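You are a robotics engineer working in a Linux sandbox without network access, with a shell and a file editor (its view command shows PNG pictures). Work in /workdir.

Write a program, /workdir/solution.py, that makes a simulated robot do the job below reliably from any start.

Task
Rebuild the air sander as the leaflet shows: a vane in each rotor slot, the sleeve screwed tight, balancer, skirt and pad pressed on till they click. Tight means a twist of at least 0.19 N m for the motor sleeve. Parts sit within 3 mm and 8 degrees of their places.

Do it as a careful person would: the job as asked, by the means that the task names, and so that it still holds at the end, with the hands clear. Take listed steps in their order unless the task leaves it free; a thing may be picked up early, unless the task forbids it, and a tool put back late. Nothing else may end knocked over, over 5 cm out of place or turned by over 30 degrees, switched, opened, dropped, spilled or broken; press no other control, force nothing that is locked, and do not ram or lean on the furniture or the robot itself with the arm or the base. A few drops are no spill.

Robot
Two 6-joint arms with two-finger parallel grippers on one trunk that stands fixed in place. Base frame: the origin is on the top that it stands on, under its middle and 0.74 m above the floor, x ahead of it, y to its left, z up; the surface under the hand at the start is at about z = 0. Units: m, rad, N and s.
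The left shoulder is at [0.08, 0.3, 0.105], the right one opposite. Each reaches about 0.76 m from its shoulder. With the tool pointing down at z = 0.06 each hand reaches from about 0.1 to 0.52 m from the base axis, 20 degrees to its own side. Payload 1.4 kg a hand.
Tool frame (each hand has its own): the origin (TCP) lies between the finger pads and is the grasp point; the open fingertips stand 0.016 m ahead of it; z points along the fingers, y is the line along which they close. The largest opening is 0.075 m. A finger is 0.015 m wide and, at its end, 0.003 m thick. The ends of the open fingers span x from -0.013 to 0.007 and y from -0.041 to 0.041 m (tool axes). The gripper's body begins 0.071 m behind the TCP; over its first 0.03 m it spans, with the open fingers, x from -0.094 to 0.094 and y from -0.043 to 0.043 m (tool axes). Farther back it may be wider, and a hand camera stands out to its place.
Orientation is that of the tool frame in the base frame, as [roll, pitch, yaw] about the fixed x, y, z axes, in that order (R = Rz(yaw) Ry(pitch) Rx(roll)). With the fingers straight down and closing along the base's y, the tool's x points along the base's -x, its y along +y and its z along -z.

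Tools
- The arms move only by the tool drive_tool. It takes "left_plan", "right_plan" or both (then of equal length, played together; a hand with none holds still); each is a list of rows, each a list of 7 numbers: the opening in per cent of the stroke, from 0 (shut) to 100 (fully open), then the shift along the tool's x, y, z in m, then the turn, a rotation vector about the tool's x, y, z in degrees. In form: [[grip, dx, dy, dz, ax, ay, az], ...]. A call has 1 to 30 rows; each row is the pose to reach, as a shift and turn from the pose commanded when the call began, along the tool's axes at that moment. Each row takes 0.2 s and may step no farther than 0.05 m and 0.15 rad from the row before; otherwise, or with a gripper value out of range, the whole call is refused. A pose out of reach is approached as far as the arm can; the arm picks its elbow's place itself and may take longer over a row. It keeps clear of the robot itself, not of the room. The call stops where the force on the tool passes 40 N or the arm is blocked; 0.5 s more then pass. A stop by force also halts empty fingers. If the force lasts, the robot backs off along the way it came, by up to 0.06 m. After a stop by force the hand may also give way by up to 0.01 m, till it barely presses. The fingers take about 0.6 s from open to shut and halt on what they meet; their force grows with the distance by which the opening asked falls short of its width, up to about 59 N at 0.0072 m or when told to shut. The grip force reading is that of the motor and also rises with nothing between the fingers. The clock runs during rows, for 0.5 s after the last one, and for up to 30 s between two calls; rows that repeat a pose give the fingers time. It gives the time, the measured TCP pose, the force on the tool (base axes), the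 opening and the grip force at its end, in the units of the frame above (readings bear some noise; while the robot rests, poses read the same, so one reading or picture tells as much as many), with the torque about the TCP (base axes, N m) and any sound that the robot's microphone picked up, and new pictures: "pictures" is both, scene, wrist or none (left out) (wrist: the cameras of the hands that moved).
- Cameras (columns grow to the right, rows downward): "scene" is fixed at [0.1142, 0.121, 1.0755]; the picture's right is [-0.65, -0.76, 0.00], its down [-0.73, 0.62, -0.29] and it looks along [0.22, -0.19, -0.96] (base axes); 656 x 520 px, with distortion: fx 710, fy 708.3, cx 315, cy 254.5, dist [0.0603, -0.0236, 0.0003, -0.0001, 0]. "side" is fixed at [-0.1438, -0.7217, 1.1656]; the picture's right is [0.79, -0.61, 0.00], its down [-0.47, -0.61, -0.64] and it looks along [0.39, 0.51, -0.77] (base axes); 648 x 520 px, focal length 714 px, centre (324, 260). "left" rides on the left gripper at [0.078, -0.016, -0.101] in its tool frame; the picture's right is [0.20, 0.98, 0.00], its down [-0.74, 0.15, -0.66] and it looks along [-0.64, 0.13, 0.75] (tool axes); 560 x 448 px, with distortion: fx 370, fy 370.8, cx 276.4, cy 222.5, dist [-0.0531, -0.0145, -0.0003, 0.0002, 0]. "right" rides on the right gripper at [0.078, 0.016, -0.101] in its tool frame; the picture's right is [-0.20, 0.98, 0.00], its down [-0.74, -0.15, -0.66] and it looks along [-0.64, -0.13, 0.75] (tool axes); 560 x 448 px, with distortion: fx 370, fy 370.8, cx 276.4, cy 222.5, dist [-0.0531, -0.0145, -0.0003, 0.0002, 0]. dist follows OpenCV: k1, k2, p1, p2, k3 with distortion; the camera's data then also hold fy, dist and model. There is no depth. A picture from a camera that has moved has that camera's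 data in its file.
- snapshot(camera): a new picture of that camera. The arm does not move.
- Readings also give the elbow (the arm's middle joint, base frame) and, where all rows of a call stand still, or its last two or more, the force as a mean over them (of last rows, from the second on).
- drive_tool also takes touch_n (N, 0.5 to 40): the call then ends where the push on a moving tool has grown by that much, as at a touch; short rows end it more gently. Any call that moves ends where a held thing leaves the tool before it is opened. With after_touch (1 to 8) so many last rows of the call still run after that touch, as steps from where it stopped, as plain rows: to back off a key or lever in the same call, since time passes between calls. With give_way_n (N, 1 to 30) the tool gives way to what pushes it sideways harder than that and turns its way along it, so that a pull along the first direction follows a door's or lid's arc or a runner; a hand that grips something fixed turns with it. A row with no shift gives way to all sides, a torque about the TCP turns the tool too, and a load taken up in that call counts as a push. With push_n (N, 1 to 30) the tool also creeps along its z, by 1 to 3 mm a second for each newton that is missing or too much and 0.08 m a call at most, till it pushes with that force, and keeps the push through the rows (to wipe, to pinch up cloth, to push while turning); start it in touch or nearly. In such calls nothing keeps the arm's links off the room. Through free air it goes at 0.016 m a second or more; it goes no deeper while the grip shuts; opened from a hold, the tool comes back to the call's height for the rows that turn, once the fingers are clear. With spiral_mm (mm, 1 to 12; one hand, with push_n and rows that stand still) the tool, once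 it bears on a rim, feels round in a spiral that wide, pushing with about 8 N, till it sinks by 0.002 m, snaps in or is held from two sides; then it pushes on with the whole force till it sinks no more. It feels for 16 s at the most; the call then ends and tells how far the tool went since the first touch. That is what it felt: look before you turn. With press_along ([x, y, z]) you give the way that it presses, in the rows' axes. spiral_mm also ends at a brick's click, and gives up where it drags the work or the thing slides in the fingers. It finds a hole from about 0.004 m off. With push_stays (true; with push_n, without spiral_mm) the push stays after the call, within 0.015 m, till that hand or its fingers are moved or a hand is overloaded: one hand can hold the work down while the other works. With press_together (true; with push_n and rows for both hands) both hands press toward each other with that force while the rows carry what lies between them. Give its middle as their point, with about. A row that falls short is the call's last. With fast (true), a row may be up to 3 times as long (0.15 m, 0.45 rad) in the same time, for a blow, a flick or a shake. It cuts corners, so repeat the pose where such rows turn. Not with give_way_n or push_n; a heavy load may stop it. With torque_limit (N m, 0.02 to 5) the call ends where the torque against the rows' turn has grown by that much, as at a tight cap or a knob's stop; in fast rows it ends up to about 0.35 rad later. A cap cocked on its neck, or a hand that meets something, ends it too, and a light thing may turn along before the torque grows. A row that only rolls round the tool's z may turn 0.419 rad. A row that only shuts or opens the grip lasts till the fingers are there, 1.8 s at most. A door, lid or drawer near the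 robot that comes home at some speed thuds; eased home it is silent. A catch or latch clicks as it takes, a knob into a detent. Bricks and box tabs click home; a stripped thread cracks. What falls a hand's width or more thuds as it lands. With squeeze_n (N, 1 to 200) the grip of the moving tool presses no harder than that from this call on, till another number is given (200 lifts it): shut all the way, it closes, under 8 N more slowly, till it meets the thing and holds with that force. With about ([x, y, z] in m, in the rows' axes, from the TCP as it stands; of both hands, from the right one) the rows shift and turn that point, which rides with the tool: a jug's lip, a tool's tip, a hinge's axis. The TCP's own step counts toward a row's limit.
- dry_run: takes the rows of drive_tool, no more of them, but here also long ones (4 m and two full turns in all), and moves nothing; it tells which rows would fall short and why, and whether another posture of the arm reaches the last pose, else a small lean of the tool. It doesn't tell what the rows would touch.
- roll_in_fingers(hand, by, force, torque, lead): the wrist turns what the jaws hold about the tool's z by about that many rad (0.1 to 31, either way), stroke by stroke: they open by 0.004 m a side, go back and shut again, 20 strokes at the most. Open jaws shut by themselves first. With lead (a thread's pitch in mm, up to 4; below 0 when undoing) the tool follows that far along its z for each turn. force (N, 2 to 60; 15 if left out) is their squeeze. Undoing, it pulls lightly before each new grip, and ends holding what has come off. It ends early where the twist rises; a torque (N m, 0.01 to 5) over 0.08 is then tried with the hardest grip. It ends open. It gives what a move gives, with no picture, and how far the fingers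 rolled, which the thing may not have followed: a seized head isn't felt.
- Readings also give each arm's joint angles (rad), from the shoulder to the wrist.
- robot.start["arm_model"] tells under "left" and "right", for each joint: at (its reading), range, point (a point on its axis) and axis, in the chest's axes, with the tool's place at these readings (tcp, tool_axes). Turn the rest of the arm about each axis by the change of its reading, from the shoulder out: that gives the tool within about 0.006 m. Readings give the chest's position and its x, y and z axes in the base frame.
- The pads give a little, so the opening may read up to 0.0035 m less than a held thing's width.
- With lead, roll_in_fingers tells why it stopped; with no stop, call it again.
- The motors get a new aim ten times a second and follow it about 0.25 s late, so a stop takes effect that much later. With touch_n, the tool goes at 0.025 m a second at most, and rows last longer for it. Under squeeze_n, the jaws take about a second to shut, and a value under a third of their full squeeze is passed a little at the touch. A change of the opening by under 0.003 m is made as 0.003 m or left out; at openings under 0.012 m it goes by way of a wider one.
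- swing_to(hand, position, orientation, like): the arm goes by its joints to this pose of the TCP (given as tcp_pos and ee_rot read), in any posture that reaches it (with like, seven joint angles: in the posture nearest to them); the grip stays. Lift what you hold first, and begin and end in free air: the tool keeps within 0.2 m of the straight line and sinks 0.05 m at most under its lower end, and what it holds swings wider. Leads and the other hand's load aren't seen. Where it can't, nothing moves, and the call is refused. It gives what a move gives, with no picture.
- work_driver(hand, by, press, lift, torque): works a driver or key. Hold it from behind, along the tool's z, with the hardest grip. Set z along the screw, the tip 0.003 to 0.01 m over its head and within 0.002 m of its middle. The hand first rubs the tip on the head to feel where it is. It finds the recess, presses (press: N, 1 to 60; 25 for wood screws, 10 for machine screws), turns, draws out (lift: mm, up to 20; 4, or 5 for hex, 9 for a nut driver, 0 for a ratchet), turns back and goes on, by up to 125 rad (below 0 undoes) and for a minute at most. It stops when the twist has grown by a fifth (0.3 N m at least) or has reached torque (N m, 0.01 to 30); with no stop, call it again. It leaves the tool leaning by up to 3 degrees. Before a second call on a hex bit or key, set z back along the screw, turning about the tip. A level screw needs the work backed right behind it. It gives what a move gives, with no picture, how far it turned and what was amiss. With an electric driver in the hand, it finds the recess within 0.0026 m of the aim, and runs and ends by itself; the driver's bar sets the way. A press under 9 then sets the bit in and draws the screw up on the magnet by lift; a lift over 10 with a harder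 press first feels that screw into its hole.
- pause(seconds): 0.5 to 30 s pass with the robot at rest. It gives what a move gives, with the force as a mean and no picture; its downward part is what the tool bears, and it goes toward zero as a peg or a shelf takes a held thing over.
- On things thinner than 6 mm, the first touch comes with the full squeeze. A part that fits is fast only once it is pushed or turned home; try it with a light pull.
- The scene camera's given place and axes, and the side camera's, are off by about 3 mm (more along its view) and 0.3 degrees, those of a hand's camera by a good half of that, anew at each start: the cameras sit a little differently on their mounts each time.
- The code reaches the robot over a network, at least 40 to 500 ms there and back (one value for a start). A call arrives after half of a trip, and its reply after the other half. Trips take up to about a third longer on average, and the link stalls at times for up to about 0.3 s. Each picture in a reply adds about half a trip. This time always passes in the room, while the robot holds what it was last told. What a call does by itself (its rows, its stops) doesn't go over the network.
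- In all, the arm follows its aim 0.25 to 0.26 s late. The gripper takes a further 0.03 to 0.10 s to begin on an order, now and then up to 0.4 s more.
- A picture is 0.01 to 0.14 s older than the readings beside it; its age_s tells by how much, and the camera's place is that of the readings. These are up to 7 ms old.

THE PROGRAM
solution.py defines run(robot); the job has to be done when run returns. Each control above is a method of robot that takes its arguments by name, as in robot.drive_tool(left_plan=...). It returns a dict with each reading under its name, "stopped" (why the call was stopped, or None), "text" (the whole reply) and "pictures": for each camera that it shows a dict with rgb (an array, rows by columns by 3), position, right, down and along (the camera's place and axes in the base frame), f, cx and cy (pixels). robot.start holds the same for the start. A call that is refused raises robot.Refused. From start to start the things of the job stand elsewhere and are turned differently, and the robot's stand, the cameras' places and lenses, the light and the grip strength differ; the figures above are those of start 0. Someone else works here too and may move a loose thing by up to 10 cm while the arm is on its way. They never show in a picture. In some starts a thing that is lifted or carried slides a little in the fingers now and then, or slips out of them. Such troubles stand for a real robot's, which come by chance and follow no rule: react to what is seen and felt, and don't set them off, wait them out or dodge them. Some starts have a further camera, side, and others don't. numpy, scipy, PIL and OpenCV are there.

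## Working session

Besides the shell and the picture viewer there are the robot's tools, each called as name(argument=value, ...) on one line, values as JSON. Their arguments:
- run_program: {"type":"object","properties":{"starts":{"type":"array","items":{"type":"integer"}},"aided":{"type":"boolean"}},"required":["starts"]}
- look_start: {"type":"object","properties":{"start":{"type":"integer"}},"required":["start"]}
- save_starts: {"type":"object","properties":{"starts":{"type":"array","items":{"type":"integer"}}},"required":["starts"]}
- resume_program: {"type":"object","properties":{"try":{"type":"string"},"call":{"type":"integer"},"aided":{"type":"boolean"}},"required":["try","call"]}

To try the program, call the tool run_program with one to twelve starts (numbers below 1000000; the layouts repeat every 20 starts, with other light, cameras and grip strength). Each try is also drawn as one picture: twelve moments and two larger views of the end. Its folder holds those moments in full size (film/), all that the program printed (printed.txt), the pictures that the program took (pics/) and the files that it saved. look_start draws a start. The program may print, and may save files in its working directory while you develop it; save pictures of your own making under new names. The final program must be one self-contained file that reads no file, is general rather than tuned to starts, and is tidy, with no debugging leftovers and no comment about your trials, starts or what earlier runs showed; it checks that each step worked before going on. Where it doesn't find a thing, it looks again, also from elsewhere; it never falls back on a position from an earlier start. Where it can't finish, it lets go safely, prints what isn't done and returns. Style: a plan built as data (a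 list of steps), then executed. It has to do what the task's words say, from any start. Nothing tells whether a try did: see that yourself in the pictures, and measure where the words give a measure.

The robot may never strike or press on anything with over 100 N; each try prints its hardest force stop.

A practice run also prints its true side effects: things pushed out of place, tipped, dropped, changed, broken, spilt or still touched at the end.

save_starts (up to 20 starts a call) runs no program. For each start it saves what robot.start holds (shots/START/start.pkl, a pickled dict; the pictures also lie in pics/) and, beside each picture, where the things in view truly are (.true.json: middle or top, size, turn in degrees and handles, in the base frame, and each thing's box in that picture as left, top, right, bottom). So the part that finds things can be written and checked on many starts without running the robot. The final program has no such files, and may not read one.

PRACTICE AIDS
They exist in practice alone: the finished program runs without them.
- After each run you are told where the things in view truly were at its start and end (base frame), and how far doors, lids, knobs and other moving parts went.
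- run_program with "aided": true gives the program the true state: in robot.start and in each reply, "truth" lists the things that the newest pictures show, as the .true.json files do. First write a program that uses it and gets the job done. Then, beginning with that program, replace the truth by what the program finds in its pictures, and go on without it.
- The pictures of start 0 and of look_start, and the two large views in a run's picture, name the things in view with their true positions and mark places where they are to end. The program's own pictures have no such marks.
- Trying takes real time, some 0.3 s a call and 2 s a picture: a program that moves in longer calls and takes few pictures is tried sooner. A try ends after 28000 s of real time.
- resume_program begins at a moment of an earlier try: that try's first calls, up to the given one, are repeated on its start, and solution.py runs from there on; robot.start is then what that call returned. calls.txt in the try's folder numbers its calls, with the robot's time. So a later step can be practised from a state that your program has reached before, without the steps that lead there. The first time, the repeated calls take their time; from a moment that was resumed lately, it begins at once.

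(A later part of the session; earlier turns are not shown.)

```bash
cd /workdir; cat src/e_arm.py src/f_cell.py
```

```text
STIFFNESS = np.array([80.0, 80, 80, 10, 10, 10])
LAG = np.array([[7.5, 16, 13, 17, 14.5, 16], [-7.5, -19, -19, -17, -14.5, -16]]) * 1e-3
SLACK = np.array([3, 1, 1, 1, 2, 1]) * 1e-3
JITTER = np.array([4.5, 2.5, 2.5, 2.2, 6, 2.0]) * 1e-3
ROW_SHIFT, ROW_TURN, ROWS = 0.047, 0.14, 30


class Failed(Exception):
    """A step, or one try at it, did not work."""


class Arm:
    """One arm: what its motors aim at, how they lag, and what the pictures have shown of its true pose."""

    def __init__(self, cell, hand):
        self.cell, self.hand, self.chain = cell, hand, Chain(cell.robot.start, hand)
        self.side = 1 if hand == "left" else -1
        self.q = self.aim = None
        self.lag, self.slack, self.driven = LAG.copy(), np.zeros(6), np.zeros(6)
        self.base, self.tip, self.local, self.mount = np.eye(4), np.eye(4), np.eye(4), MOUNT[hand]
        self.offset, self.play = np.zeros(6), -np.array([3, 0, 0, 0, 2, 1]) * 1e-3
        self.cov = np.diag(np.r_[[0.02] * 6, [0.003] * 6, [0.005] * 3, [0.05] * 3, [0.008, 0.008, 0.004], [0.01] * 3] ** 2)
        self.opening, self.gap, self.load, self.hold, self.weight = STROKE, STROKE, None, None, 0.0

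    def read(self, reply):
        R = Rotation.from_euler("xyz", reply[self.hand + "_ee_rot"]).as_matrix()
        q, _ = self.chain.inverse(pose(R, reply[self.hand + "_tcp_pos"]), np.array(reply[self.hand + "_joint angles"])[JOINTS])
        if self.q is not None:
            step = q - self.q
            real = (np.abs(step) > 0.004) | (self.driven * step > 0.001)
            self.slack = np.clip(self.slack + step * real / SLACK, -1, 1)
        self.driven = np.zeros(6)
        self.q, self.gap = q, max(reply[self.hand + "_finger_gap"], 0.0)

    # Where the tool truly is, in the station's frame.

    def model(self, q):
        return self.base @ self.chain.forward(q + self.offset + self.play * self.slack) @ self.tip

    def pose(self, q=None):
        return self.local @ self.model(self.q if q is None else q)

    def posture(self, T, near=None):
        """The joint readings at which the tool has a pose, and their margin to the joints' ends."""
        extra = self.offset + self.play * self.slack
        q, margin = self.chain.inverse(inv(self.local @ self.base) @ T @ inv(self.tip), None if near is None else near + extra)
        return q - extra, np.where((margin > -9) & self.unfolded(q), self.chain.margin(q - extra), -9.0)

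    def jacobian(self, point, q=None):
        q = self.q if q is None else q
        _, J = self.chain.jacobian(q + self.offset, apply(inv(self.base), point))
        return np.kron(np.eye(2), self.base[:3, :3]) @ J

    @property
    def foot(self):
        return apply(self.base, self.chain.point[0])

    def heading(self, point):
        return np.arctan2(*(point - self.foot)[1::-1])

    def camera(self):
        """The camera's pose by the model, its covariance, and how it changes with the model's numbers."""
        T = self.model(self.q)
        eye = apply(T, self.mount[:3, 3])
        J, lever = self.jacobian(eye), [np.block([[np.eye(3), -skew(eye - p)], [np.zeros((3, 3)), np.eye(3)]]) for p in (T[:3, 3], self.foot)]
        slopes = np.hstack([J, J * self.slack, lever[0] @ np.kron(np.eye(2), T[:3, :3]), lever[1]])
        return T @ self.mount, slopes @ self.cov @ slopes.T + spread_of(0.6 * MM, 0.0025), slopes

    def learn(self, seen, cov):
        """Takes in the camera's pose as a picture shows it."""
        T, prior, slopes = self.camera()
        gain = self.cov @ slopes.T @ np.linalg.inv(prior)
        change = gain @ twist_to(seen, T, T[:3, 3])
        self.cov = self.cov - gain @ (prior - cov) @ gain.T
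        self.offset, self.play = self.offset + change[:6], self.play + change[6:12]
        self.tip = self.tip @ pose(rot(change[15:18]), change[12:15])
        self.base = moved(self.base, change[18:], self.foot)
        self.local = seen @ inv(self.model(self.q) @ self.mount)

    # What the arm takes up.

    def bodies(self, q=None, gap=None, grown=0.0):
        return [(jaws(round((self.gap if gap is None else gap) / MM), grown) + PALM + WRIST, self.pose(q))]

    def limbs(self, q=None):
        """Points along the arm from the elbow to the palm."""
        q = self.q if q is None else q
        T, points, _ = self.chain.links(q + self.offset)
        line = apply(self.base, np.r_[points[2:5], [apply(T, [-0.03, 0, -0.13])]])
        return np.concatenate([np.linspace(a, b, 5) for a, b in zip(line, line[1:])])

    def unfolded(self, q):
        """Whether the hand and its camera keep away from the arm's own base and from the trunk."""
        T = self.chain.forward(q)
        points = (T[..., None, :3, :3] @ np.array([[0.088, 0, -0.11], [0, 0, 0]])[..., None])[..., :2, 0] + T[..., None, :2, 3]
        return (np.linalg.norm(points - self.chain.point[0, :2], axis=-1).min(-1) > 0.105) & (np.linalg.norm(points, axis=-1).min(-1) > 0.12)

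    # Moving.

    def send(self, aims, leeway=0.12, **options):
        """Has the motors aim at these postures one row after another."""
        steps = [self.aim]
        for aim in np.clip(aims, *self.chain.range.T):
            a, b = self.chain.forward(np.array([steps[-1], aim]))
            size = max(np.linalg.norm(b[:3, 3] - a[:3, 3]) / ROW_SHIFT, np.linalg.norm(rotvec(a[:3, :3].T @ b[:3, :3])) / ROW_TURN)
            steps += list(np.linspace(steps[-1], aim, 2 if size < 1 else int(size * 1.1) + 2)[1:])
        for first in range(1, len(steps), ROWS):
            chunk = np.array(steps[first:first + ROWS])
            rows = inv(self.chain.forward(self.aim)) @ self.chain.forward(chunk)
            plan = np.c_[np.full(len(rows), self.opening / STROKE * 100), rows[:, :3, 3], rotvec(rows[:, :3, :3]) / DEG]
            reply = self.cell.call("drive_tool", pictures="none", **{self.hand + "_plan": plan.tolist()}, **options)
            self.aim = chunk[-1]
            if reply["stopped"] or np.abs(self.aim - self.q).max() > leeway:
                self.swing(self.q)
                raise Failed(f"the {self.hand} arm was stopped: {reply['stopped'] or 'it fell short'}")

    def swing(self, q):
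        T = self.chain.forward(q)
        self.cell.call("swing_to", hand=self.hand, position=T[:3, 3].tolist(), orientation=Rotation.from_matrix(T[:3, :3]).as_euler("xyz").tolist())
        self.aim = q

    def follow(self, path, wait=2, preload=0.0, free=True):
        """Moves through the postures, aiming ahead of each joint by its friction. preload adds to the aim."""
        path, start = np.array(path), self.q
        aims, way = [], np.zeros(6)
        for step, q, extra in zip(np.diff(np.r_[[start], path], axis=0), path, np.zeros(path.shape) + preload):
            way = np.where(np.abs(step) > 1e-4, np.sign(step), way)
            aims.append(q + self.lead(way) + self.bearing(q) + extra)
        self.driven = way
        self.send(aims + aims[-1:] * wait, 0.12 if free else 0.6)
        wanted, went = path[-1] - start, self.q - start
        if free and np.abs(wanted).max() < 0.08:
            gain = np.where(went * way < 0.001, 0.8, 0.3) * (wanted * way > 0.001)
            self.lag += gain * np.clip(wanted - went, -0.005, 0.005) * [way > 0, way < 0]
            self.lag = np.clip(self.lag, LAG - 0.012, LAG + 0.012)
        dbg.moved(self, wanted, went, free)  #D

    def lead(self, way):
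        """How far the aim has to lead each joint for it to move this way, or to rest."""
        return np.choose(np.sign(way).astype(int) + 1, [self.lag[1], self.lag.mean(0), self.lag[0]])

    def bearing(self, q):
        """How far the aim has to lead for the arm to bear its load."""
        return self.push(self.pose(q)[:3, 3], UP * self.weight, q=q) if self.weight else 0.0

    def push(self, point, force, torque=(0, 0, 0), q=None):
        """How far the aim has to lead for the tool to give a force and a torque at a point."""
        return np.r_[force, torque] @ self.jacobian(point, q) / STIFFNESS

    def line(self, goal, step=0.012, start=None):
        """The postures along a straight line to a pose."""
        T, near = self.pose(start), self.q if start is None else start
        twist = twist_to(goal, T, T[:3, 3])
        n = int(max(np.linalg.norm(twist[:3]) / step, np.linalg.norm(twist[3:]) / 0.1)) + 1
        path, margin = self.posture(np.array([moved(T, twist * (k + 1) / n, T[:3, 3]) for k in range(n)]), near)
        if margin.min() < -0.02:
            raise Failed(f"the {self.hand} arm cannot reach there")
        return path

    def slide(self, goal, step=0.012):
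        self.follow(self.line(goal, step))

    def best_step(self, twist, point, weights):
        """The joint step for a small twist of a point. Each joint that moves adds jitter, so few are used."""
        J, wanted = weights @ self.jacobian(point), weights @ twist
        best = wanted @ wanted, np.zeros(6)
        for choice in range(1, 64):
            used = [j for j in range(6) if choice >> j & 1]
            step = np.zeros(6)
            step[used] = np.linalg.solve(J[:, used].T @ J[:, used] + 30 * np.eye(len(used)), J[:, used].T @ wanted)
            cost = ((J @ step - wanted) ** 2).sum() + ((J[:, used] * JITTER[used]) ** 2).sum() * 0.5
            if cost < best[0] and self.chain.margin(self.q + step) > 0:
                best = cost, step
        return best[1]

    def settle(self, goal, point, spread, tries=5):
        """Nudges the tool until it is at the goal within the spread, a covariance about the point."""
        weights = np.linalg.cholesky(np.linalg.inv(spread)).T
        for _ in range(tries):
            twist = twist_to(goal, self.pose(), point)
            step = self.best_step(twist, point, weights)
            if np.linalg.norm(weights @ twist) < 1 or not step.any():
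                break
            self.follow([self.q + step])

    def set_opening(self, opening, squeeze=None):
        self.opening = opening
        self.send([self.q + self.lag.mean(0) + self.bearing(self.q)] * 2, 0.6, **({} if squeeze is None else {"squeeze_n": squeeze}))


# ---------------------------------------------------------------- the cell: looking and getting about

class Part:
    """A part of the sander and what is known of it."""

    def __init__(self, kind):
        self.kind, self.solids = kind, SHAPES[kind]
        self.height = max(s.cloud[:, 2].max() for s in self.solids)
        self.T, self.seated = None, False

    def middle(self, T=None):
        return apply(self.T if T is None else T, [0, 0, self.height / 2])

    def find(self, views, T, prior, others, tries=3):
        """The part's best fit in the pictures, near a pose."""
        views = [view.red for view in views] if self.kind == "vane" else views
        fit = locate(views, self.solids, T, prior, self.middle(T), others, tries)
        dbg.fitted(self, views, fit, T, others)  #D
        return fit


class Cell:
    """The robot, the station and the parts. Poses are in the station's frame: on the table under the sander's axis."""

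    def __init__(self, robot):
        self.robot = robot
        self.arms = [Arm(self, hand) for hand in HANDS]
        self.parts = [Part(kind) for kind in SHAPES for _ in range(SLOTS if kind == "vane" else 1)]
        self.sounds = []
        for arm in self.arms:
            arm.read(robot.start)

    def call(self, name, **arguments):
        try:
            reply = getattr(self.robot, name)(**arguments)
        except self.robot.Refused as refusal:
            raise Failed(f"{name} was refused: {refusal}") from None
        dbg.called(self, name, arguments, reply)  #D
        if "time" in reply:
            for arm in self.arms:
                arm.read(reply)
        return reply

    def other(self, arm):
        return self.arms[arm is self.arms[0]]

    def part(self, kind):
        return next(part for part in self.parts if part.kind == kind)

    def things(self, *leave_out):
        """The parts that rest somewhere, as bodies."""
        held = [arm.load for arm in self.arms]
        return [(p.solids, p.T) for p in self.parts if p.T is not None and p not in held and p not in leave_out]

    def carried(self, *leave_out):
        return [(arm.load.solids, arm.pose() @ arm.hold) for arm in self.arms if arm.load and arm.load not in leave_out]

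    def obstacles(self, *leave_out):
        return [(STATION + ROOM, np.eye(4))] + self.things(*leave_out)

    # Looking.

    def find_mount(self, arm, picture):
        """Corrects the camera's place on the hand from the fingers in its picture."""
        view = View(picture)
        view.T, view.screens = MOUNT[arm.hand], [(PALM, np.eye(4))]
        fit = locate([view], fingers(round(arm.gap / MM, 1)), np.eye(4), spread_of(1.7 * MM, 0.003), view.eye)
        arm.mount = inv(fit.T) @ MOUNT[arm.hand]

    def look(self, arm):
        """A picture from the hand, with the camera's pose taken from the station in it."""
        view = View(self.call("snapshot", camera=arm.hand)["pictures"][arm.hand])
        own, hands = fingers(round(arm.gap / MM * 2) / 2, 0.7) + PALM, self.other(arm).bodies(grown=2.0)
        for _ in range(3):
            view.T, prior, _ = arm.camera()
            view.screens = [(own, view.T @ inv(arm.mount))] + hands
            fit = locate([view], STATION, np.eye(4), prior, view.eye, self.things() + self.carried(), tries=2)
            rough = np.trace(prior[3:, 3:]) > 0.02 ** 2
            if fit.quality < 0.42 or fit.count < (150 if rough else 40):
                arm.local = np.eye(4)
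                break
            arm.learn(inv(fit.T) @ view.T, fit.cov + (prior * 0.02 if rough else 0))
            if not rough:
                break
        view.T, view.screens = arm.pose() @ arm.mount, [(own, arm.pose())] + hands
        dbg.looked(self, arm, view, fit, prior)  #D
        return view

    def viewpoint(self, arm, point, distance, elevation, beside=()):
        """A free posture from which the hand's camera sees a point, also while the other arm is at the postures beside."""
        choices = list(itertools.product((0, 0.3, -0.3, 0.6, -0.6, 0.9, -0.9), (0, 0.15, -0.15, -0.3, -0.45), (0, 0.025, 0.05, 0.08), (0.12, 0.3, -0.05)))
        choices.sort(key=lambda c: abs(c[0]) * 0.7 + abs(c[1]) * 2 + c[2] * 12 + abs(c[3] - 0.12))
        poses = []
        for swerve, steeper, farther, below in choices:
            heading, angle = arm.heading(point) + swerve, elevation + steeper
            R = tool_axes(heading, 0.86 - angle + below)
            eye = point + (distance + farther) * (UP * np.sin(angle) - toward(heading) * np.cos(angle))
            poses.append(pose(R, eye - R @ (arm.mount[:3, 3] * [1, 0, 1])))
        for q, margin in zip(*arm.posture(np.array(poses))):
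            if margin > 0.04 and self.room_for(arm, q, self.obstacles(), 0.016) >= 0.016 and all(self.apart(arm, q, b) > 0.01 for b in beside):
                return q
        raise Failed(f"the {arm.hand} camera cannot get a view")

    # Getting about.

    def room_for(self, arm, q, bodies, enough, gap=None):
        """How far the hand and its load stay from the bodies at a posture."""
        (solids, T), = arm.bodies(q, gap)
        room = clearance(solids, T, bodies, enough)
        return clearance(arm.load.solids, T @ arm.hold, bodies, room) if arm.load else room

    def apart(self, arm, q, other_q=None):
        """How much room is left between the arms beyond what the robot keeps by itself."""
        other = self.other(arm)
        limbs, hands = [arm.limbs(q), other.limbs(other_q)], arm.bodies(q) + other.bodies(other_q)
        crosswise = min(s.distance(apply(inv(T), points)).min() for (_, T), points in zip(hands, limbs[::-1]) for s in PALM + WRIST)
        return min(np.linalg.norm(limbs[0][:, None] - limbs[1], axis=2).min() - 0.13, crosswise - 0.07, clearance(*hands[0], hands[1:], 0.05) - 0.022)

    def raised(self, arm, q, level):
        """The posture lifted by shoulder and elbow until the tool is at least at a level."""
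        q, rise = q.copy(), max(level - arm.pose(q)[2, 3], 0)
        for _ in range(4):
            q[1:3] += np.linalg.lstsq(arm.jacobian(arm.pose(q)[:3, 3], q)[:3, 1:3], UP * rise / 4, rcond=None)[0]
        return np.clip(q, *(arm.chain.range + [0.02, -0.02]).T) if rise else q

    def between(self, arm, a, b, step):
        size = max(np.linalg.norm(arm.pose(a)[:3, 3] - arm.pose(b)[:3, 3]), np.abs(b - a).max() * 0.28)
        return list(np.linspace(a, b, int(size / step) + 2)[1:]) if size > 0 else []

    def way(self, arm, goal, alone=False):
        """The corners of a way to a posture that keeps clear of everything, or None."""
        bodies, ends = self.obstacles(), [arm.q, goal]
        rooms = [self.room_for(arm, q, bodies, 0.015) - 0.001 for q in ends]
        places = [arm.pose(q)[:3, 3] for q in ends]
        closest = min(0, self.apart(arm, arm.q) - 0.002)

        def free(q, lenience):
            place = arm.pose(q)[:3, 3]
            wanted = min(0.014, *[room + 0.12 * max(np.linalg.norm(place - p) + min(room, 0) * 3 - lenience, 0) for room, p in zip(rooms, places)])
            return (self.room_for(arm, q, bodies, max(wanted, 0)) >= wanted and arm.limbs(q)[:, 2].min() > 0.09
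                    and (alone or self.apart(arm, q) >= closest) and (arm.unfolded(q) or not arm.unfolded(arm.q)))

        for lenience, level in itertools.product((0.005, 0.06), (0.0, 0.07, 0.1, 0.13, 0.16, 0.19, 0.22, 0.26)):
            corners = [arm.q] + [self.raised(arm, q, level) for q in ends] + [goal]
            if all(free(q, lenience) for a, b in zip(corners, corners[1:]) for q in self.between(arm, a, b, 0.011)):
                return corners
        return None

    def travel(self, arm, goal):
        """Takes the arm to a posture. The other arm makes way if it has to."""
        corners = self.way(arm, goal)
        if corners is None and self.way(arm, goal, alone=True) is not None:
            other = self.other(arm)
            self.go(other, self.way(other, self.parking(other)))
            corners = self.way(arm, goal)
        self.go(arm, corners)

    def go(self, arm, corners):
        if corners is None:
            raise Failed(f"there is no free way for the {arm.hand} arm")
        legs = [self.between(arm, a, b, 0.035) for a, b in zip(corners, corners[1:])]
        path = [q for leg in legs for q in leg + leg[-1:]]
        if path:
            arm.follow(path, wait=1)

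    def parking(self, arm, bearing=0.15):
        bearing *= arm.side
        return arm.posture(pose(tool_axes(bearing, 0.45), arm.foot * [1, 1, 0] + toward(bearing) * 0.28 + UP * 0.2))[0]
```

```bash
cd /workdir; cat src/g_find.py src/h_hand.py; for f in dbg xlib x11 det t off ed ov; do echo "#### $f"; cat dev/$f.py; done; cat dev/mk
```

```text
# ---------------------------------------------------------------- finding things

# Tool poses from which a hand's camera sees its half of the table: the bearing, radius and height from the arm's base,
# the lean and the swerve.
SURVEY = [(-0.6, 0.28, 0.18, 0.09, 0.0), (-0.6, 0.28, 0.22, 0.26, 0.5), (-1.2, 0.22, 0.18, 0.09, 0.5), (-1.2, 0.22, 0.14, 0.26, 1.0),
          (-0.3, 0.17, 0.14, 0.09, 1.5), (0.0, 0.22, 0.18, 0.26, 1.0), (0.0, 0.28, 0.22, 0.44, 0.0)]


class Finder(Cell):
    """Finds the station and the parts."""

    def find_station(self):
        """Places the arms in the station's frame, by a fixed camera."""
        cameras = [name for name in ("scene", "side") if name in self.robot.start["pictures"]]
        for bearing, camera in itertools.product((0.15, 0.7, -0.3), cameras):
            for arm in self.arms:
                arm.swing(self.parking(arm, bearing))
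            views = [View(reply["pictures"][camera]) for reply in (self.robot.start, self.call("snapshot", camera=camera))]
            prior = spread_of([0.035, 0.035, 0.003], [0.004, 0.004, 0.03])
            fits = [locate(views, STATION, shift(x, y), prior, np.array([x, y, 0]), tries=2)
                    for x in (0.27, 0.34, 0.41) for y in np.arange(-0.2, 0.21, 0.08)]
            fit = max(fits, key=lambda fit: fit.score)
            dbg.say("station", fit.quality, fit.T[:3, 3] * 1e3, yaw(fit.T))  #D
            if fit.quality > 0.38:
                for arm in self.arms:
                    arm.base = inv(pose(rot([0, 0, yaw(fit.T)]), fit.T[:3, 3] * [1, 1, 0]))
                return
        raise Failed("the sander is not to be seen")

    def overviews(self, arm, variant):
        """Pictures of the arm's half of the table, one after another."""
        for bearing, radius, height, lean, swerve in SURVEY:
            bearing = (bearing + (0, 0.2, -0.2)[variant % 3]) * arm.side
            q, margin = arm.posture(pose(tool_axes(bearing + swerve * arm.side, lean), arm.foot * [1, 1, 0] + toward(bearing) * radius + UP * height))
            if margin > -0.1:
                try:
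                    self.travel(arm, q)
                except Failed:
                    continue
                yield self.look(arm)
# ---------------------------------------------------------------- picking and placing

# A part's width in the jaws, the height of the fingertips over its foot and how far ahead of its axis they take it (mm),
# the usual lean of the tool (degrees) and the part's weight (N).
Grip = namedtuple("Grip", "width floor ahead lean weight")
GRIPS = {"rear plate": Grip(39.6, 6.8, 0, 22, 1.6), "rotor": Grip(10, 32, 0, 22, 0.9), "cylinder": Grip(39.8, 5, 0, 22, 0.55),
         "vane": Grip(3, 9, -4.6, 33, 0), "front plate": Grip(39.8, 1.8, 0, 22, 0.35), "sleeve": Grip(55, 26, 0, 30, 0.8),
         "balancer": Grip(10, 13, 0, 14, 0.3), "skirt": Grip(57, 2.5, 0, 14, 0.1), "pad": Grip(50.3, 9, 0, 14, 0.2)}
PAD_DEPTH, BACK_OFF = 6.3 * MM, 0.04
SPINS = np.arange(24) * np.pi / 12

Move = namedtuple("Move", "arm grasp goal")


class Lost(Failed):
    """A part is not where it was thought to be."""


def grasp(kind, azimuth, lean):
    """The tool's pose in a part's frame."""
    grip, R = GRIPS[kind], tool_axes(azimuth, lean)
    drop = PAD_DEPTH * np.cos(lean) + JAW_FRONT * abs(np.sin(lean))
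    centre = toward(azimuth) * grip.ahead * MM + UP * (grip.floor * MM + drop) + [PIN * (kind == "balancer"), 0, 0]
    return pose(R, centre - R[:, 2] * (TIP - PAD_DEPTH))


def opening(kind, spare):
    return min(GRIPS[kind].width * MM + spare, STROKE)


def strain(arm, poses):
    """How awkward each of a stack of tool poses is for the arm; infinite if it is out of reach."""
    flat = poses.reshape(-1, 4, 4)
    _, first, back = np.unique(flat.reshape(-1, 16).round(4) + 0.0, axis=0, return_index=True, return_inverse=True)
    q, margin = arm.posture(flat[first])
    cost = 0.3 * q[:, 5] ** 2 + (q[:, 4] - np.pi / 2) ** 2 + 5 * np.maximum(0.25 - margin, 0)
    cost += 3 * np.linalg.norm(flat[first, :2, 3] - arm.foot[:2], axis=1)
    return np.where(margin > 0.05, cost, np.inf)[back].reshape(poses.shape[:-2])


class Handler(Finder):
    """Picks parts up and puts them down."""

    def fits(self, arm, part, T, G, spare, apart):
        """Whether the open hand has room round a part, and on its way there."""
        solids = jaws(round(opening(part.kind, spare) / MM)) + PALM + WRIST
        fixed = [(STATION + ROOM, np.eye(4))] + [(p.solids, p.T) for p in self.parts if p.seated and p is not part]
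        loose = self.things(part, *[p for p in self.parts if p.seated])
        poses = [T @ G @ shift(z=-back) for back in (0, BACK_OFF / 2, BACK_OFF)]
        return all(clearance(solids, P, fixed, 0.3 * MM) >= 0.3 * MM and clearance(solids, P, loose, apart) >= apart for P in poses)

    def plan(self, part, T, goals, above, arms=None):
        """The best move of a part from a pose to one of the goals, which it has to reach from so far above; or None."""
        usual = GRIPS[part.kind].lean
        leans = usual + np.array([0, 4] if part.kind == "vane" else [0, 8, 16, -8, -16]) if tilt(T) < 0.7 else np.r_[-70:71:10]
        azimuths = (0, np.pi) if part.kind == "vane" or tilt(T) >= 0.7 else SPINS
        choices = list(itertools.product(azimuths, leans))
        grasps = np.array([grasp(part.kind, azimuth, lean * DEG) for azimuth, lean in choices])
        moves = []
        for arm in arms or self.arms:
            cost = np.maximum(strain(arm, T @ grasps), strain(arm, T @ grasps @ shift(z=-BACK_OFF)))
            cost += [abs(lean - usual) * 0.03 for _, lean in choices]
            some = np.flatnonzero(np.isfinite(cost))
            if len(some):
                there = np.array(goals)[None] @ grasps[some, None]
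                cost = cost[some, None] + strain(arm, there) + strain(arm, shift(z=above) @ there)
                moves += [(cost[i, k], arm, some[i], k) for i, k in np.argwhere(np.isfinite(cost))]
        moves.sort(key=lambda move: move[0])
        for spare, apart in ((0.018, 4 * MM), (0.008, 1 * MM)):
            can_pick = functools.cache(lambda arm, i: self.fits(arm, part, T, grasps[i], spare, apart))
            for _, arm, i, k in moves:
                if can_pick(arm, i) and self.fits(arm, part, goals[k], grasps[i], 0.009, 2 * MM):
                    return Move(arm, grasps[i], goals[k]), spare
        return None, 0

    def refresh(self, part, views, shifts, turns):
        """Corrects a resting part's pose from pictures."""
        others = self.obstacles(part) + self.carried()
        fit = part.find(views, part.T, spread_of(shifts, turns), others)
        if fit.quality < 0.33 or fit.count < 15:
            raise Lost(f"the {part.kind} is not to be seen where it was")
        part.T = fit.T
        return fit

    def measure(self, arm, views, loose=False):
        """Corrects how the load sits in the jaws."""
        part, tool = arm.load, arm.pose()
        others = self.obstacles() + self.carried(part)
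        for wide in ((True,) if loose else (False, True)):
            shifts, turns = ([2.5, 0.7, 2.5], [0.012, 0.07, 0.012]) if wide else ([0.8, 0.5, 0.8], [0.008, 0.015, 0.008])
            fit = part.find(views, tool @ arm.hold, spread_of(np.array(shifts) * MM, turns, tool[:3, :3]), others)
            if fit.quality > (0.33 if wide else 0.45) and fit.count >= 15:
                arm.hold = inv(tool) @ fit.T
                return fit
        raise Lost(f"the {part.kind} is not to be seen in the jaws")

    def take(self, arm, part, G, spare):
        """Shuts the jaws on a resting part."""
        arm.set_opening(opening(part.kind, spare))
        self.travel(arm, arm.posture(part.T @ G @ shift(z=-BACK_OFF))[0])
        slim = part.kind == "vane"
        self.refresh(part, [self.look(arm)], (1 if slim else 3) * MM, [0.02, 0.02, 0.04])
        arm.slide(shift(z=2 * MM) @ part.T @ G)
        for _ in range(3):
            self.refresh(part, [self.look(arm)], (0.6 if slim else 1.2) * MM, 0.012)
            goal = part.T @ G
            spread = spread_of(np.array([1.0, 1.0, 0.9]) * MM, 0.03)
            point = apply(goal, [0, 0, TIP])
            off = np.linalg.norm(twist_to(goal, arm.pose(), point)[:3])
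            arm.settle(goal, point, spread)
            if off < 4 * MM:
                break
        arm.hold = inv(arm.pose()) @ part.T
        arm.hold[1, 3] = inv(G)[1, 3]
        arm.set_opening(0.0)
        dbg.say("shut", part.kind, arm.gap * 1e3, dbg.last[arm.hand + "_grip_force"])  #D
        arm.load = part
        if not -5 * MM < arm.gap - GRIPS[part.kind].width * MM < 2 * MM:
            raise Lost(f"the jaws did not close on the {part.kind}")

    def lift(self, arm):
        arm.weight = GRIPS[arm.load.kind].weight
        arm.slide(shift(z=0.02) @ arm.pose())
        self.measure(arm, [self.look(arm)], loose=True)
        dbg.say("hold", arm.hold[:3, 3] * 1e3, "gap", arm.gap * 1e3)  #D

    def post_observer(self, arm, goal, above):
        """Puts the other hand where its camera watches the load go to the goal."""
        beside = [arm.posture(shift(z=z) @ goal @ inv(arm.hold))[0] for z in (0, above)]
        observer = self.other(arm)
        observer.opening = STROKE
        self.travel(observer, self.viewpoint(observer, goal[:3, 3] + UP * above / 2, 0.2, 0.5, beside))

    def both(self, arm):
        return [self.look(arm), self.look(self.other(arm))]

    def align(self, arm, goal, tolerance, spin):
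        """Looks and nudges until the foot of the load is at the goal."""
        spread = spread_of([tolerance, tolerance, max(1.4 * MM, 2 * tolerance)], [0.03, 0.03, spin])
        for _ in range(7):
            self.measure(arm, self.both(arm))
            off = twist_to(goal, arm.pose() @ arm.hold, goal[:3, 3])
            dbg.say("align", off * 1e3)  #D
            if off @ np.linalg.solve(spread, off) < 2.0:
                return
            arm.settle(goal @ inv(arm.hold), goal[:3, 3], spread * 0.6, 1)

    def height(self, arm, goal):
        """How far the load is over the goal, by the motors."""
        return (arm.pose() @ arm.hold)[2, 3] - goal[2, 3]

    def sink(self, arm, depth):
        """Lowers the load by the shoulder alone, which keeps it on its line."""
        step = np.eye(6)[1] * -depth / arm.jacobian((arm.pose() @ arm.hold)[:3, 3])[2, 1]
        arm.follow(np.linspace(arm.q, arm.q + step, int(depth / (3 * MM)) + 2)[1:], free=False)

    def release(self, arm, spare=0.009):
        part = arm.load
        part.T = arm.pose() @ arm.hold
        arm.weight = 0.0
        arm.set_opening(opening(part.kind, spare))
        arm.load = None
        arm.slide(shift(z=0.008) @ arm.pose() @ shift(z=-0.025))


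#### dbg
import pickle, time, os, base64
STD=('time','left_tcp','left_ee','left_ft','left_torque','left_finger','left_grip','left_joint','left_elbow','right_tcp','right_ee','right_ft','right_torque','right_finger','right_grip','right_joint','right_elbow','chest','left_mean','right_mean','left joints allow','right joints allow')
ARMKEYS='aim lag slack base tip local mount offset play cov opening hold weight'.split()
class Dbg:
    def __init__(s): s.n=0; s.truth={}; s.t0=time.time(); s.log=[]; s.fits=[]; s.pic=0; s.sim=0; s.last=None; s.f=None; s.states={}; s.calls=[]
    def say(s,*a):
        if s.f is None: s.f=open('log.txt','w')
        print(f'[{s.n} {s.sim:.0f}s]',*[np.round(x,2) if isinstance(x,(np.ndarray,float)) else x for x in a],file=s.f,flush=True)
    def called(s,cell,name,k,r):
        s.n+=1; s.sim=r.get('time',s.sim)
        if 'time' in r: s.last=r; s.calls.append((s.n,name,k,{a:b for a,b in r.items() if a not in('pictures','truth')}))
        if 'truth' in r and name=='snapshot':
            s.truth={}
            for t in r['truth']: s.truth.setdefault(t['name'],[]).append(t)
        extra=[l for l in r['text'].split('\n') if not l.startswith(STD)] if name!='snapshot' else []
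        if extra or r.get('stopped'): s.say('  !',name,r.get('stopped'),extra)
    def looked(s,cell,a,view,fit,prior):
        view.n=s.n; view.hand=a.hand
        s.say(f'  look {a.hand} q={fit.quality:.2f} n={fit.count} d=',twist_to(fit.T,np.eye(4),np.zeros(3)+[0,0,.08])*1e3)
        s.log.append(dict(n=s.n,hand=a.hand,T=view.T,tool=a.pose(),gap=a.gap,q=a.q,quality=fit.quality,truth=s.truth,other=(cell.other(a).pose(),cell.other(a).gap),
            parts=[(p.kind,p.T,p.seated) for p in cell.parts],load=[(b.load.kind,b.pose()@b.hold) for b in cell.arms if b.load]))
    def moved(s,arm,wanted,went,free):
        if np.abs(wanted).max()<.08: s.say('      step',arm.hand[0],np.round(wanted*1e3).astype(int),np.round(went*1e3).astype(int))
    def fitted(s,part,views,fit,T,others):
        s.say(f'    fit {part.kind} q={fit.quality:.2f} n={fit.count} at',fit.T[:3,3]*1e3,'up',fit.T[:2,2]/DEG,'yaw %.1f'%(yaw(fit.T)/DEG),'d',twist_to(fit.T,T,part.middle(T))*1e3)
        s.fits.append(dict(n=s.n,kind=part.kind,views=[getattr(v,'n',0) for v in views],T=fit.T,T0=T,quality=fit.quality))
        for v in views: s.show(v,[(part.solids,fit.T)]+list(others),f'{part.kind} {fit.quality:.2f}',part.middle(fit.T),{'vane':.025,'sleeve':.055}.get(part.kind,.042))
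    def show(s,view,things,tag,centre=None,half=.045,size=340):
        centre=things[0][1][:3,3] if centre is None else centre
        u=view.project(centre); r=int(np.clip(half*view.f[0]/np.linalg.norm(centre-view.eye),20,220)); h,w=view.rgb.shape[:2]
        x0=int(np.clip(u[0]-r,0,w-2*r)); y0=int(np.clip(u[1]-r,0,h-2*r)); f=size/(2*r)
        im=cv2.resize(view.rgb[y0:y0+2*r,x0:x0+2*r],(size,size),interpolation=cv2.INTER_CUBIC)
        for i,(so,T) in enumerate(things):
            if i and np.linalg.norm(T[:2,3]-centre[:2])>.06: continue
            p,uv,n=view.outline(so,T,[t for j,t in enumerate(things) if j!=i])
            for u in uv:
                c=((u-[x0,y0]+.5)*f-.5)*16
                cv2.circle(im,(int(c[0]),int(c[1])),12 if i==0 else 9,[(0,255,0),(255,0,255),(0,255,255)][min(i,2)],-1,cv2.LINE_AA,4)
        im=im[::-1,::-1,::-1].copy(); cv2.putText(im,f'{getattr(view,"n",0)} {getattr(view,"hand","s")[0]} {tag}',(3,14),0,.5,(255,255,255),1,cv2.LINE_AA)
        s.pic+=1; cv2.imwrite(f'o_{s.n:04d}_{s.pic:04d}.jpg',im,[1,90])
    def mark(s,cell,tag):
        s.states[s.n]=dict(tag=tag,n=s.n,arms=[dict({k:copy.deepcopy(getattr(a,k)) for k in ARMKEYS},load=cell.parts.index(a.load) if a.load else None) for a in cell.arms],
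            parts=[{k:copy.deepcopy(v) for k,v in vars(p).items() if k not in('solids','height')} for p in cell.parts],S=getattr(s,'S',None),start={k:v for k,v in {**cell.robot.start,**(s.last or {})}.items() if k not in('pictures','truth')})
        s.say('=== mark',s.n,tag,'real %.0f'%(time.time()-s.t0)); s.dump()
    def restore(s,cell,st):
        s.n=st['n']; s.S=st['S']; s.last=cell.robot.start
        for a,d in zip(cell.arms,st['arms']):
            for k,v in d.items(): setattr(a,k,v)
            a.load=None if d['load'] is None else cell.parts[d['load']]
        for p,d in zip(cell.parts,st['parts']): vars(p).update(d)
    def dump(s):
        pickle.dump(s.log,open('log.pkl','wb')); pickle.dump(dict(states=s.states,fits=s.fits,calls=s.calls),open('more.pkl','wb'))
dbg=Dbg()
np.set_printoptions(precision=2,suppress=True,linewidth=200)
TRUE={'rear plate':'rear end plate','rotor':'rotor','cylinder':'motor cylinder','vane':'vane','front plate':'front end plate','sleeve':'motor sleeve','balancer':'balancer','skirt':'dust skirt','pad':'sanding pad'}
class Proxy:
    def __init__(s,robot,start): s._r=robot; s.start=start
    def __getattr__(s,k): return getattr(s._r,k)
def proxied(robot): return Proxy(robot,RESUME['start']) if RESUME else robot
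#### xlib
def begin(cell):
    R=cell.robot; tr={}
    for t in R.start['truth']: tr.setdefault(t['name'],[]).append(t)
    c=tr['sander work board'][0]['centre']; S=shift(c[0]-.005,c[1]+.005); dbg.S=S
    for arm in cell.arms:
        arm.base=inv(S); cell.find_mount(arm,R.start['pictures'][arm.hand])
        arm.swing(cell.parking(arm))
    for arm in cell.arms:
        h=arm.heading(np.zeros(3))
        for dh,lean,back,z in ((0,20,.05,.17),(.6,15,.03,.15),(-.6,30,.06,.14)):
            a=h+dh*arm.side; q,m=arm.posture(pose(tool_axes(a,lean*DEG),[-back*np.cos(a),-back*np.sin(a),z]))
            if m>0: cell.travel(arm,q); cell.look(arm)
            for k,v in dbg.truth.items(): tr[k]=v if len(v)>=len(tr.get(k,[])) else tr[k]
        cell.travel(arm,cell.parking(arm))
    cell.call('snapshot',camera='scene')
    for k,v in dbg.truth.items(): tr[k]=v if len(v)>=len(tr.get(k,[])) else tr[k]
    for p in cell.parts:
        if tr.get(TRUE[p.kind]):
            t=tr[TRUE[p.kind]].pop(); p.T=inv(S)@pose(rot([0,0,t['yaw']*DEG]),t['centre'])@shift(z=-p.height/2)
#### x11
def run(robot):
    cell=Handler(proxied(robot))
    try: go(cell)
    finally: dbg.mark(cell,'exit'); print('real',time.time()-dbg.t0)
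def go(cell):
    for arm in cell.arms: cell.find_mount(arm,cell.robot.start['pictures'][arm.hand])
    cell.find_station()
    for arm in cell.arms:
        list(cell.overviews(arm,0)); cell.travel(arm,cell.parking(arm))
#### det
from off import *
import json
def truthT(L):
    T={}
    for l in L:
        for k,v in l['truth'].items(): T[k]=v if len(v)>=len(T.get(k,[])) else T[k]
    b=T['sander work board'][0]['centre']; o=np.array([b[0]-.005,b[1]+.005,0])
    return {k:[(np.array(t['centre'])-o,t['tilt'],t['yaw']) for t in T.get(n,[])] for k,n in TRUE.items()}
def getviews(r,s):
    L=looks(r,s); V=[]
    for l in L:
        v=view(l); v.screens+=[(jaws(75,2.)+PALM+WRIST,l['other'][0])]; v.n=l['n']; v.hand=l['hand']
        f=locate([v],STATION,np.eye(4),spread_of(.003,.01),v.eye,tries=2); D=inv(f.T); v.T=D@v.T; v.screens[0]=(v.screens[0][0],D@v.screens[0][1]); V.append(v)
    return V,truthT(L)
#### t
from det import *
FLAT=[STATION[i] for i in (0,1,8,9)]; TALL=STATION[2:8]
def blobs(view,bodies):
    h,w=view.rgb.shape[:2]
    uv=np.dstack(np.meshgrid(np.arange(1.5,w,4),np.arange(1.5,h,4))); P=view.on_level(uv.reshape(-1,2),BOARD_TOP+.001)
    free=(np.abs(P[:,:2]-[-.02,0])<[.28,.56]).all(1)&(np.linalg.norm(P-view.eye,axis=1)<.55)
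    free[free]=~hidden(P[free],view.eye,bodies+view.screens)
    free=cv2.erode(cv2.resize(free.reshape(uv.shape[:2]).astype(np.uint8),None,fx=4,fy=4,interpolation=0)[:h,:w],np.ones((9,9)))
    open_=free.copy()
    for b in FLAT:
        c=b.cloud[:8]
        for i,j in itertools.combinations(range(8),2):
            if (c[i]!=c[j]).sum()==1:
                p=np.linspace(c[i],c[j],40); p=p[(p-view.eye)@view.T[:3,2]>.08]; u=view.project(p); u=u[view.inside(u,-60)]
                cv2.polylines(free,[u.round().astype(np.int32)],False,0,7)
    g=np.sqrt(sum(cv2.Sobel(view.smooth,-1,*d,scale=.125)**2 for d in((1,0),(0,1))).sum(2))
    e=((g>9)&(free>0)).astype(np.uint8)
    m=cv2.morphologyEx(e,cv2.MORPH_CLOSE,cv2.getStructuringElement(cv2.MORPH_ELLIPSE,(11,11)))
    return e,m,free
ims=[]
for s,ks in ((38,(0,2,3,7,10)),(37,(3,9,10,11)),(22,(8,11,12)),(29,(0,10,11,12))):
    V,tr=getviews(19,s)
    for k in ks:
        v=V[k]; e,m,free=blobs(v,[(TALL+ROOM[1:],np.eye(4))]); im=v.rgb.copy(); im[free==0]//=2; im[m>0]=im[m>0]//2+[0,0,127]; im[e>0]=(0,255,0); ims.append(cv2.resize(im[::-1,::-1],None,fx=.62,fy=.62,interpolation=cv2.INTER_AREA))
save('a',grid(ims,4))
#### off
from dw import *
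import re
for f in sorted(glob.glob('/workdir/src/[e-z]_*.py')): exec(compile(open(f).read(),f,'exec'))
exec(open('/workdir/dev/dbg.py').read())
dbg.say=lambda *a: print(*[np.round(x,2) if isinstance(x,(np.ndarray,float)) else x for x in a]); dbg.show=lambda *a,**k: None
def more(r,s): return pickle.load(open(glob.glob(f'/workdir/runs/{r:03d}_start{s}*')[0]+'/more.pkl','rb'))
def state(r,s,n=None,cls=None):
    M=more(r,s); st=M['states'][n if n is not None else max(M['states'])]
    class R: start=st['start']
    cell=(cls or Handler)(R); dbg.restore(cell,st); return cell,M
#### ed
def sub(f,a,b,n=1):
    f='/workdir/src/'+[x for x in __import__('os').listdir('/workdir/src') if x.startswith(f+'_')][0]
    s=open(f).read(); assert s.count(a)>=1,(f,a); assert n==0 or s.count(a)==n,(f,a,s.count(a)); open(f,'w').write(s.replace(a,b))
#### ov
"""ov.py run start first last [every]: montage of the fit overlays"""
from mont import *
r,s,a,b=map(int,sys.argv[1:5]); pat=sys.argv[5:] 
d=glob.glob(f'/workdir/runs/{r:03d}_start{s}*')[0]
F=[f for f in sorted(glob.glob(d+'/o_*.jpg')) if a<=int(os.path.basename(f).split('_')[1])<=b]
if pat: F=[f for f in F if str(int(os.path.basename(f).split('_')[1])) in pat]
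print(len(F)); F=F[-20:]; n=4 if len(F)<=12 else 5; z=340 if n==4 else 272
save('a',grid([cv2.resize(cv2.imread(f)[...,::-1],(z,z),interpolation=cv2.INTER_AREA) for f in F],n))
#!/bin/bash
# mk script.py [run start call]
cd /workdir; cat src/[a-z]_*.py dev/dbg.py > solution.py
if [ -n "$2" ]; then python3 - "$@" >> solution.py <<'F'
import sys,pickle,base64,glob
_,_,r,s,c=sys.argv; d=glob.glob(f'/workdir/runs/{int(r):03d}_start{s}*')[0]
st=pickle.load(open(d+'/more.pkl','rb'))['states'][int(c)]
print('RESUME=pickle.loads(base64.b64decode(%r))'%base64.b64encode(pickle.dumps(st)))
F
else echo "RESUME=None" >> solution.py; fi
cat dev/xlib.py dev/$1 >> solution.py; python3 -m py_compile solution.py
```

```bash
cd /workdir; for f in x8 x9 x10 mont; do echo "#### $f"; cat dev/$f.py; done; ls; ls start0 start0/pics
```

```text
#### x8
def run(robot):
    cell=Handler(proxied(robot))
    try: go(cell)
    finally: dbg.dump(); print('real',time.time()-dbg.t0)
def level(T): return pose(rot([0,0,yaw(T)]),T[:3,3])
def spin(cell,part,by):
    move,spare=cell.plan(part,part.T,[part.T@turn(z=by)],0); arm,G,goal=move
    cell.take(arm,part,G,spare); T=arm.pose(); c=part.T[:3,3]
    path,m=arm.posture(np.array([moved(T,np.r_[0,0,0,0,0,a],c) for a in np.linspace(0,by,int(abs(by)/.1)+2)[1:]]),arm.q)
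    dbg.say('spin',arm.hand,by,m.min()); arm.follow(path,free=False); old=part.T; cell.release(arm)
    part.T=pose(rot([0,0,yaw(part.T)]),old[:3,3]); cell.refresh(part,[cell.look(arm)],.4*MM,[.01,.01,.1])
def go(cell):
    dbg.restore(cell,RESUME)
    for a in cell.arms: a.lag=LAG.copy()
    rotor=cell.part('rotor'); vanes=sorted([p for p in cell.parts if p.kind=='vane'],key=lambda p:p.T[1,3]); left=cell.arms[0]
    empty=list(range(5))
    for part in vanes:
        dbg.mark(cell,'vane')
        while True:
            rel=[turn(z=k*SLOT_PITCH)@shift(x=.011,z=.023)@turn(z=f) for k in empty for f in (0,np.pi)]
            goals=[level(rotor.T)@r for r in rel]
            move,spare=cell.plan(part,part.T,goals,.018)
            ideal=left.heading(np.zeros(3))+np.pi
            if move:
                i=[k for k,g in enumerate(goals) if g is move.goal][0]
                dev=wrap(ideal-yaw(rotor.T)-empty[i//2]*SLOT_PITCH); dbg.say('dev',dev)
                if abs(dev)<1.3: break
            by=min([wrap(ideal-yaw(rotor.T)-k*SLOT_PITCH) for k in empty],key=abs)
            spin(cell,rotor,np.clip(by,-1.3,1.3))
        arm,G,goal=move; empty.pop(i//2); above=.018
        dbg.say('plan',arm.hand,'lean',np.arccos(-G[2,2])/DEG,arm.posture(part.T@G),arm.posture(goal@G))
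        cell.take(arm,part,G,spare); cell.lift(arm)
        cell.post_observer(arm,goal,above)
        cell.travel(arm,arm.posture(shift(z=above)@goal@inv(arm.hold))[0])
        dbg.mark(cell,'vane above')
        views=cell.both(arm); cell.measure(arm,views); cell.refresh(rotor,views,.3*MM,[.005,.005,.04]); goal=level(rotor.T)@rel[i]
        hover=shift(z=.010)@goal
        arm.slide(hover@inv(arm.hold),.006)
        cell.align(arm,hover,.35*MM,.03)
        cell.sink(arm,cell.height(arm,goal))
        dbg.say('sunk',twist_to(arm.pose()@arm.hold,goal,goal[:3,3])*1e3,(arm.aim-arm.q)*1e3)
        cell.release(arm); part.T=shift(z=-.013)@goal; part.seated=True
        v=cell.both(arm); dbg.show(v[0],[(part.solids,part.T)]+cell.things(part),'done',part.middle()+UP*.01,.03)
    for kind,z,entry,clear in (('front plate',111,26,26),('sleeve',80,0,57)):
        part=cell.part(kind); dbg.mark(cell,kind); seat=shift(z=z*MM); above=(clear+10)*MM
        move,spare=cell.plan(part,part.T,[seat@turn(z=a) for a in SPINS],above); arm,G,goal=move
        cell.take(arm,part,G,spare); cell.lift(arm)
        cell.post_observer(arm,goal,above)
        cell.travel(arm,arm.posture(shift(z=above)@goal@inv(arm.hold))[0])
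        cell.align(arm,shift(z=above)@goal,1.2*MM,.3)
        hover=shift(z=(entry+3.5)*MM)@goal
        arm.slide(hover@inv(arm.hold),.006)
        cell.align(arm,hover,.4*MM,.3)
        dbg.mark(cell,kind+' hover')
        if kind=='sleeve': break
        cell.sink(arm,.009); dbg.say('sunk',twist_to(arm.pose()@arm.hold,goal,goal[:3,3])*1e3,(arm.aim-arm.q)*1e3)
        arm.follow(arm.line(shift(z=-cell.height(arm,goal)-.003)@arm.pose(),.004),free=False)
        dbg.say('sunk',twist_to(arm.pose()@arm.hold,goal,goal[:3,3])*1e3,(arm.aim-arm.q)*1e3)
        cell.measure(arm,cell.both(arm))
        cell.release(arm)
        cell.refresh(part,cell.both(arm),[1*MM,1*MM,2*MM],[.02,.02,.05]); part.seated=True
#### x9
def run(robot):
    cell=Handler(proxied(robot))
    try: go(cell)
    finally: dbg.mark(cell,'exit'); print('real',time.time()-dbg.t0)
def go(cell):
    dbg.restore(cell,RESUME)
    part=cell.part('sleeve'); arm=cell.arms[1]; other=cell.arms[0]
    cell.travel(other,cell.parking(other))
    h=arm.heading(np.zeros(3)); arm.set_opening(STROKE)
    def ring(a0,a1,z): 
        A=np.linspace(a0,a1,int(abs(a1-a0)/.12)+2)
        return arm.posture(np.array([shift(z=z)@grasp('sleeve',h+a,12*DEG) for a in A]))
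    z=part.T[2,3]-.004
    arm.slide(shift(z=z)@grasp('sleeve',h,12*DEG)); cell.look(arm); now=0
    for k in range(14):
        z=part.T[2,3]-.004
        arm.follow(ring(now,1.6,z)[0])
        arm.set_opening(0.0,6); arm.send([arm.aim],.6); dbg.say('grip',arm.gap*1e3,dbg.last['right_grip_force'])
        T=arm.pose(); A=np.linspace(0,-3.2,29)[1:]; top=0
        path,m=arm.posture(np.array([moved(T,np.r_[0,0,a*1.5*MM/6.28,0,0,a],np.zeros(3)) for a in A]))
        for c in range(2):
            arm.follow(path[c*14:c*14+14],wait=2,free=False); top=max(top,(arm.aim-arm.q)[5])
            dbg.say('  lag',(arm.aim-arm.q)*1e3,dbg.last['right_torque'],arm.gap*1e3,dbg.last['right_grip_force'])
        arm.set_opening(STROKE,200); now=-1.6
        cell.refresh(part,[cell.look(arm)],[.3*MM,.3*MM,1*MM],[.005,.005,.05]); dbg.say(dbg.truth.get('motor sleeve')); dbg.mark(cell,'stroke')
        if top>.045: break
    arm.follow(ring(now,.5,z)[0]); cell.look(arm); dbg.mark(cell,'snug')
    arm.set_opening(0.0,200); T=arm.pose()
    for a in np.arange(1,25)*-.04:
        q,m=arm.posture(moved(T,np.r_[0,0,0,0,0,a],np.zeros(3)),arm.q)
        arm.follow([q],wait=1,free=False)
        dbg.say('  tight',a,yaw(arm.pose()@inv(T))*1e3,(arm.aim-arm.q)*1e3,dbg.last['right_torque'])
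    arm.set_opening(STROKE); cell.refresh(part,[cell.look(arm)],[.3*MM,.3*MM,1*MM],[.005,.005,.05]); dbg.say(dbg.truth.get('motor sleeve'))
#### x10
def run(robot):
    cell=Handler(proxied(robot))
    try: go(cell)
    finally: dbg.mark(cell,'exit'); print('real',time.time()-dbg.t0)
def go(cell):
    dbg.restore(cell,RESUME)
    p=cell.part('skirt'); p.T=moved(p.T,np.r_[0,0,0,21*DEG,0,0],p.middle())
    for kind,base,at,entry,clear in (('balancer',None,[0,0,128],9,9),('skirt','sleeve',[0,0,48.3],6.5,30),('pad','balancer',[2,0,12],8,8)):
        part=cell.part(kind)
        if part.seated: continue
        dbg.mark(cell,kind); seat=shift(*apply(cell.part(base).T if base else np.eye(4),np.array(at)*MM)); above=(clear+10)*MM
        move,spare=cell.plan(part,part.T,[seat@turn(z=a) for a in SPINS],above); arm,G,goal=move
        dbg.say('plan',arm.hand,'lean',np.arccos(-G[2,2])/DEG,arm.posture(part.T@G),arm.posture(goal@G))
        cell.take(arm,part,G,spare); cell.lift(arm)
        cell.post_observer(arm,goal,above)
        cell.travel(arm,arm.posture(shift(z=above)@goal@inv(arm.hold))[0])
        if clear>entry: cell.align(arm,shift(z=above)@goal,1.2*MM,.3)
        hover=shift(z=(entry+3.5)*MM)@goal
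        arm.slide(hover@inv(arm.hold),.006)
        cell.align(arm,hover,.4*MM,.3)
        dbg.mark(cell,kind+' hover')
        cell.sink(arm,.012); dbg.say('sunk',twist_to(arm.pose()@arm.hold,goal,goal[:3,3])*1e3,(arm.aim-arm.q)*1e3)
        cell.measure(arm,cell.both(arm)); q0=arm.posture(shift(z=-cell.height(arm,goal))@arm.pose(),arm.q)[0]
        for f in (4,8,12,16,20,24,28,32):
            pre=arm.push(goal[:3,3],-UP*f); arm.send([q0+pre+arm.lead(pre)]*2,.6)
            dbg.say('press',f,twist_to(arm.pose()@arm.hold,goal,goal[:3,3])*1e3,(arm.aim-arm.q)*1e3,dbg.last[arm.hand+'_ft_force'],dbg.last[arm.hand+'_torque'],[k for k in dbg.last if not k.startswith(STD)])
            if 'heard' in dbg.last: break
        arm.send([q0+arm.lag.mean(0)]*2,.6)
        cell.measure(arm,cell.both(arm))
        cell.release(arm)
        cell.refresh(part,cell.both(arm),[1*MM,1*MM,2*MM],[.02,.02,.05]); part.seated=True
        dbg.say(dbg.truth.get(TRUE[kind]))
#### mont
import pickle, numpy as np, cv2, sys
def load(s): return pickle.load(open(f'/workdir/shots/{s}/start.pkl','rb'))
def save(name,img): cv2.imwrite(f'/workdir/v/{name}.png', img[...,::-1] if img.ndim==3 else img)
def grid(ims,n):
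    h=max(i.shape[0] for i in ims); w=max(i.shape[1] for i in ims)
    r=(len(ims)+n-1)//n
    out=np.zeros((r*h,n*w,3),np.uint8)
    for k,i in enumerate(ims):
        if i.ndim==2: i=np.dstack([i]*3)
        out[(k//n)*h:(k//n)*h+i.shape[0],(k%n)*w:(k%n)*w+i.shape[1]]=i
    return out
import glob,os
def run(n): return pickle.load(open(glob.glob(f'/workdir/runs/{int(n):03d}_*/**/log.pkl',recursive=True)[0],'rb'))
def pics(rec): return [(i,c,p) for i,(n,k,r) in enumerate(rec) if r and 'pictures' in r for c,p in r['pictures'].items()]
def up(im,f=2): return cv2.resize(im,None,fx=f,fy=f,interpolation=cv2.INTER_CUBIC)
def runs(n,s): return pickle.load(open(glob.glob(f'/workdir/runs/{int(n):03d}_start{s}/log.pkl')[0],'rb'))
def flip(p): return p['rgb'][::-1,::-1].copy()
def plot(series,w=500,h=260,title='',dots=True):
    im=np.full((h,w,3),255,np.uint8); X=np.concatenate([s[0] for s in series]); Y=np.concatenate([s[1] for s in series])
    x0,x1,y0,y1=X.min(),X.max()+1e-9,Y.min(),Y.max()+1e-9
    for (x,y),c in zip(series,[(200,0,0),(0,0,200),(0,150,0),(200,120,0),(150,0,150),(0,150,150)]*5):
        p=np.c_[(np.array(x)-x0)/(x1-x0)*(w-20)+10,h-10-(np.array(y)-y0)/(y1-y0)*(h-35)].astype(np.int32)
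        cv2.polylines(im,[p],False,c,1,cv2.LINE_AA)
        if dots:
            for a in p: cv2.circle(im,tuple(map(int,a)),2,c,-1)
    cv2.putText(im,f'{title} x {x0:.3g}..{x1:.3g} y {y0:.3g}..{y1:.3g}',(5,15),0,.45,(0,0,0),1,cv2.LINE_AA); cv2.rectangle(im,(0,0),(w-1,h-1),(0,0,0))
    return im
__pycache__
dev
pics
runs
shots
solution.py
src
start0
v
start0:
pics

start0/pics:
000_left.json
000_left.png
000_right.json
000_right.png
000_scene.json
000_scene.png
000_side.json
000_side.png
```

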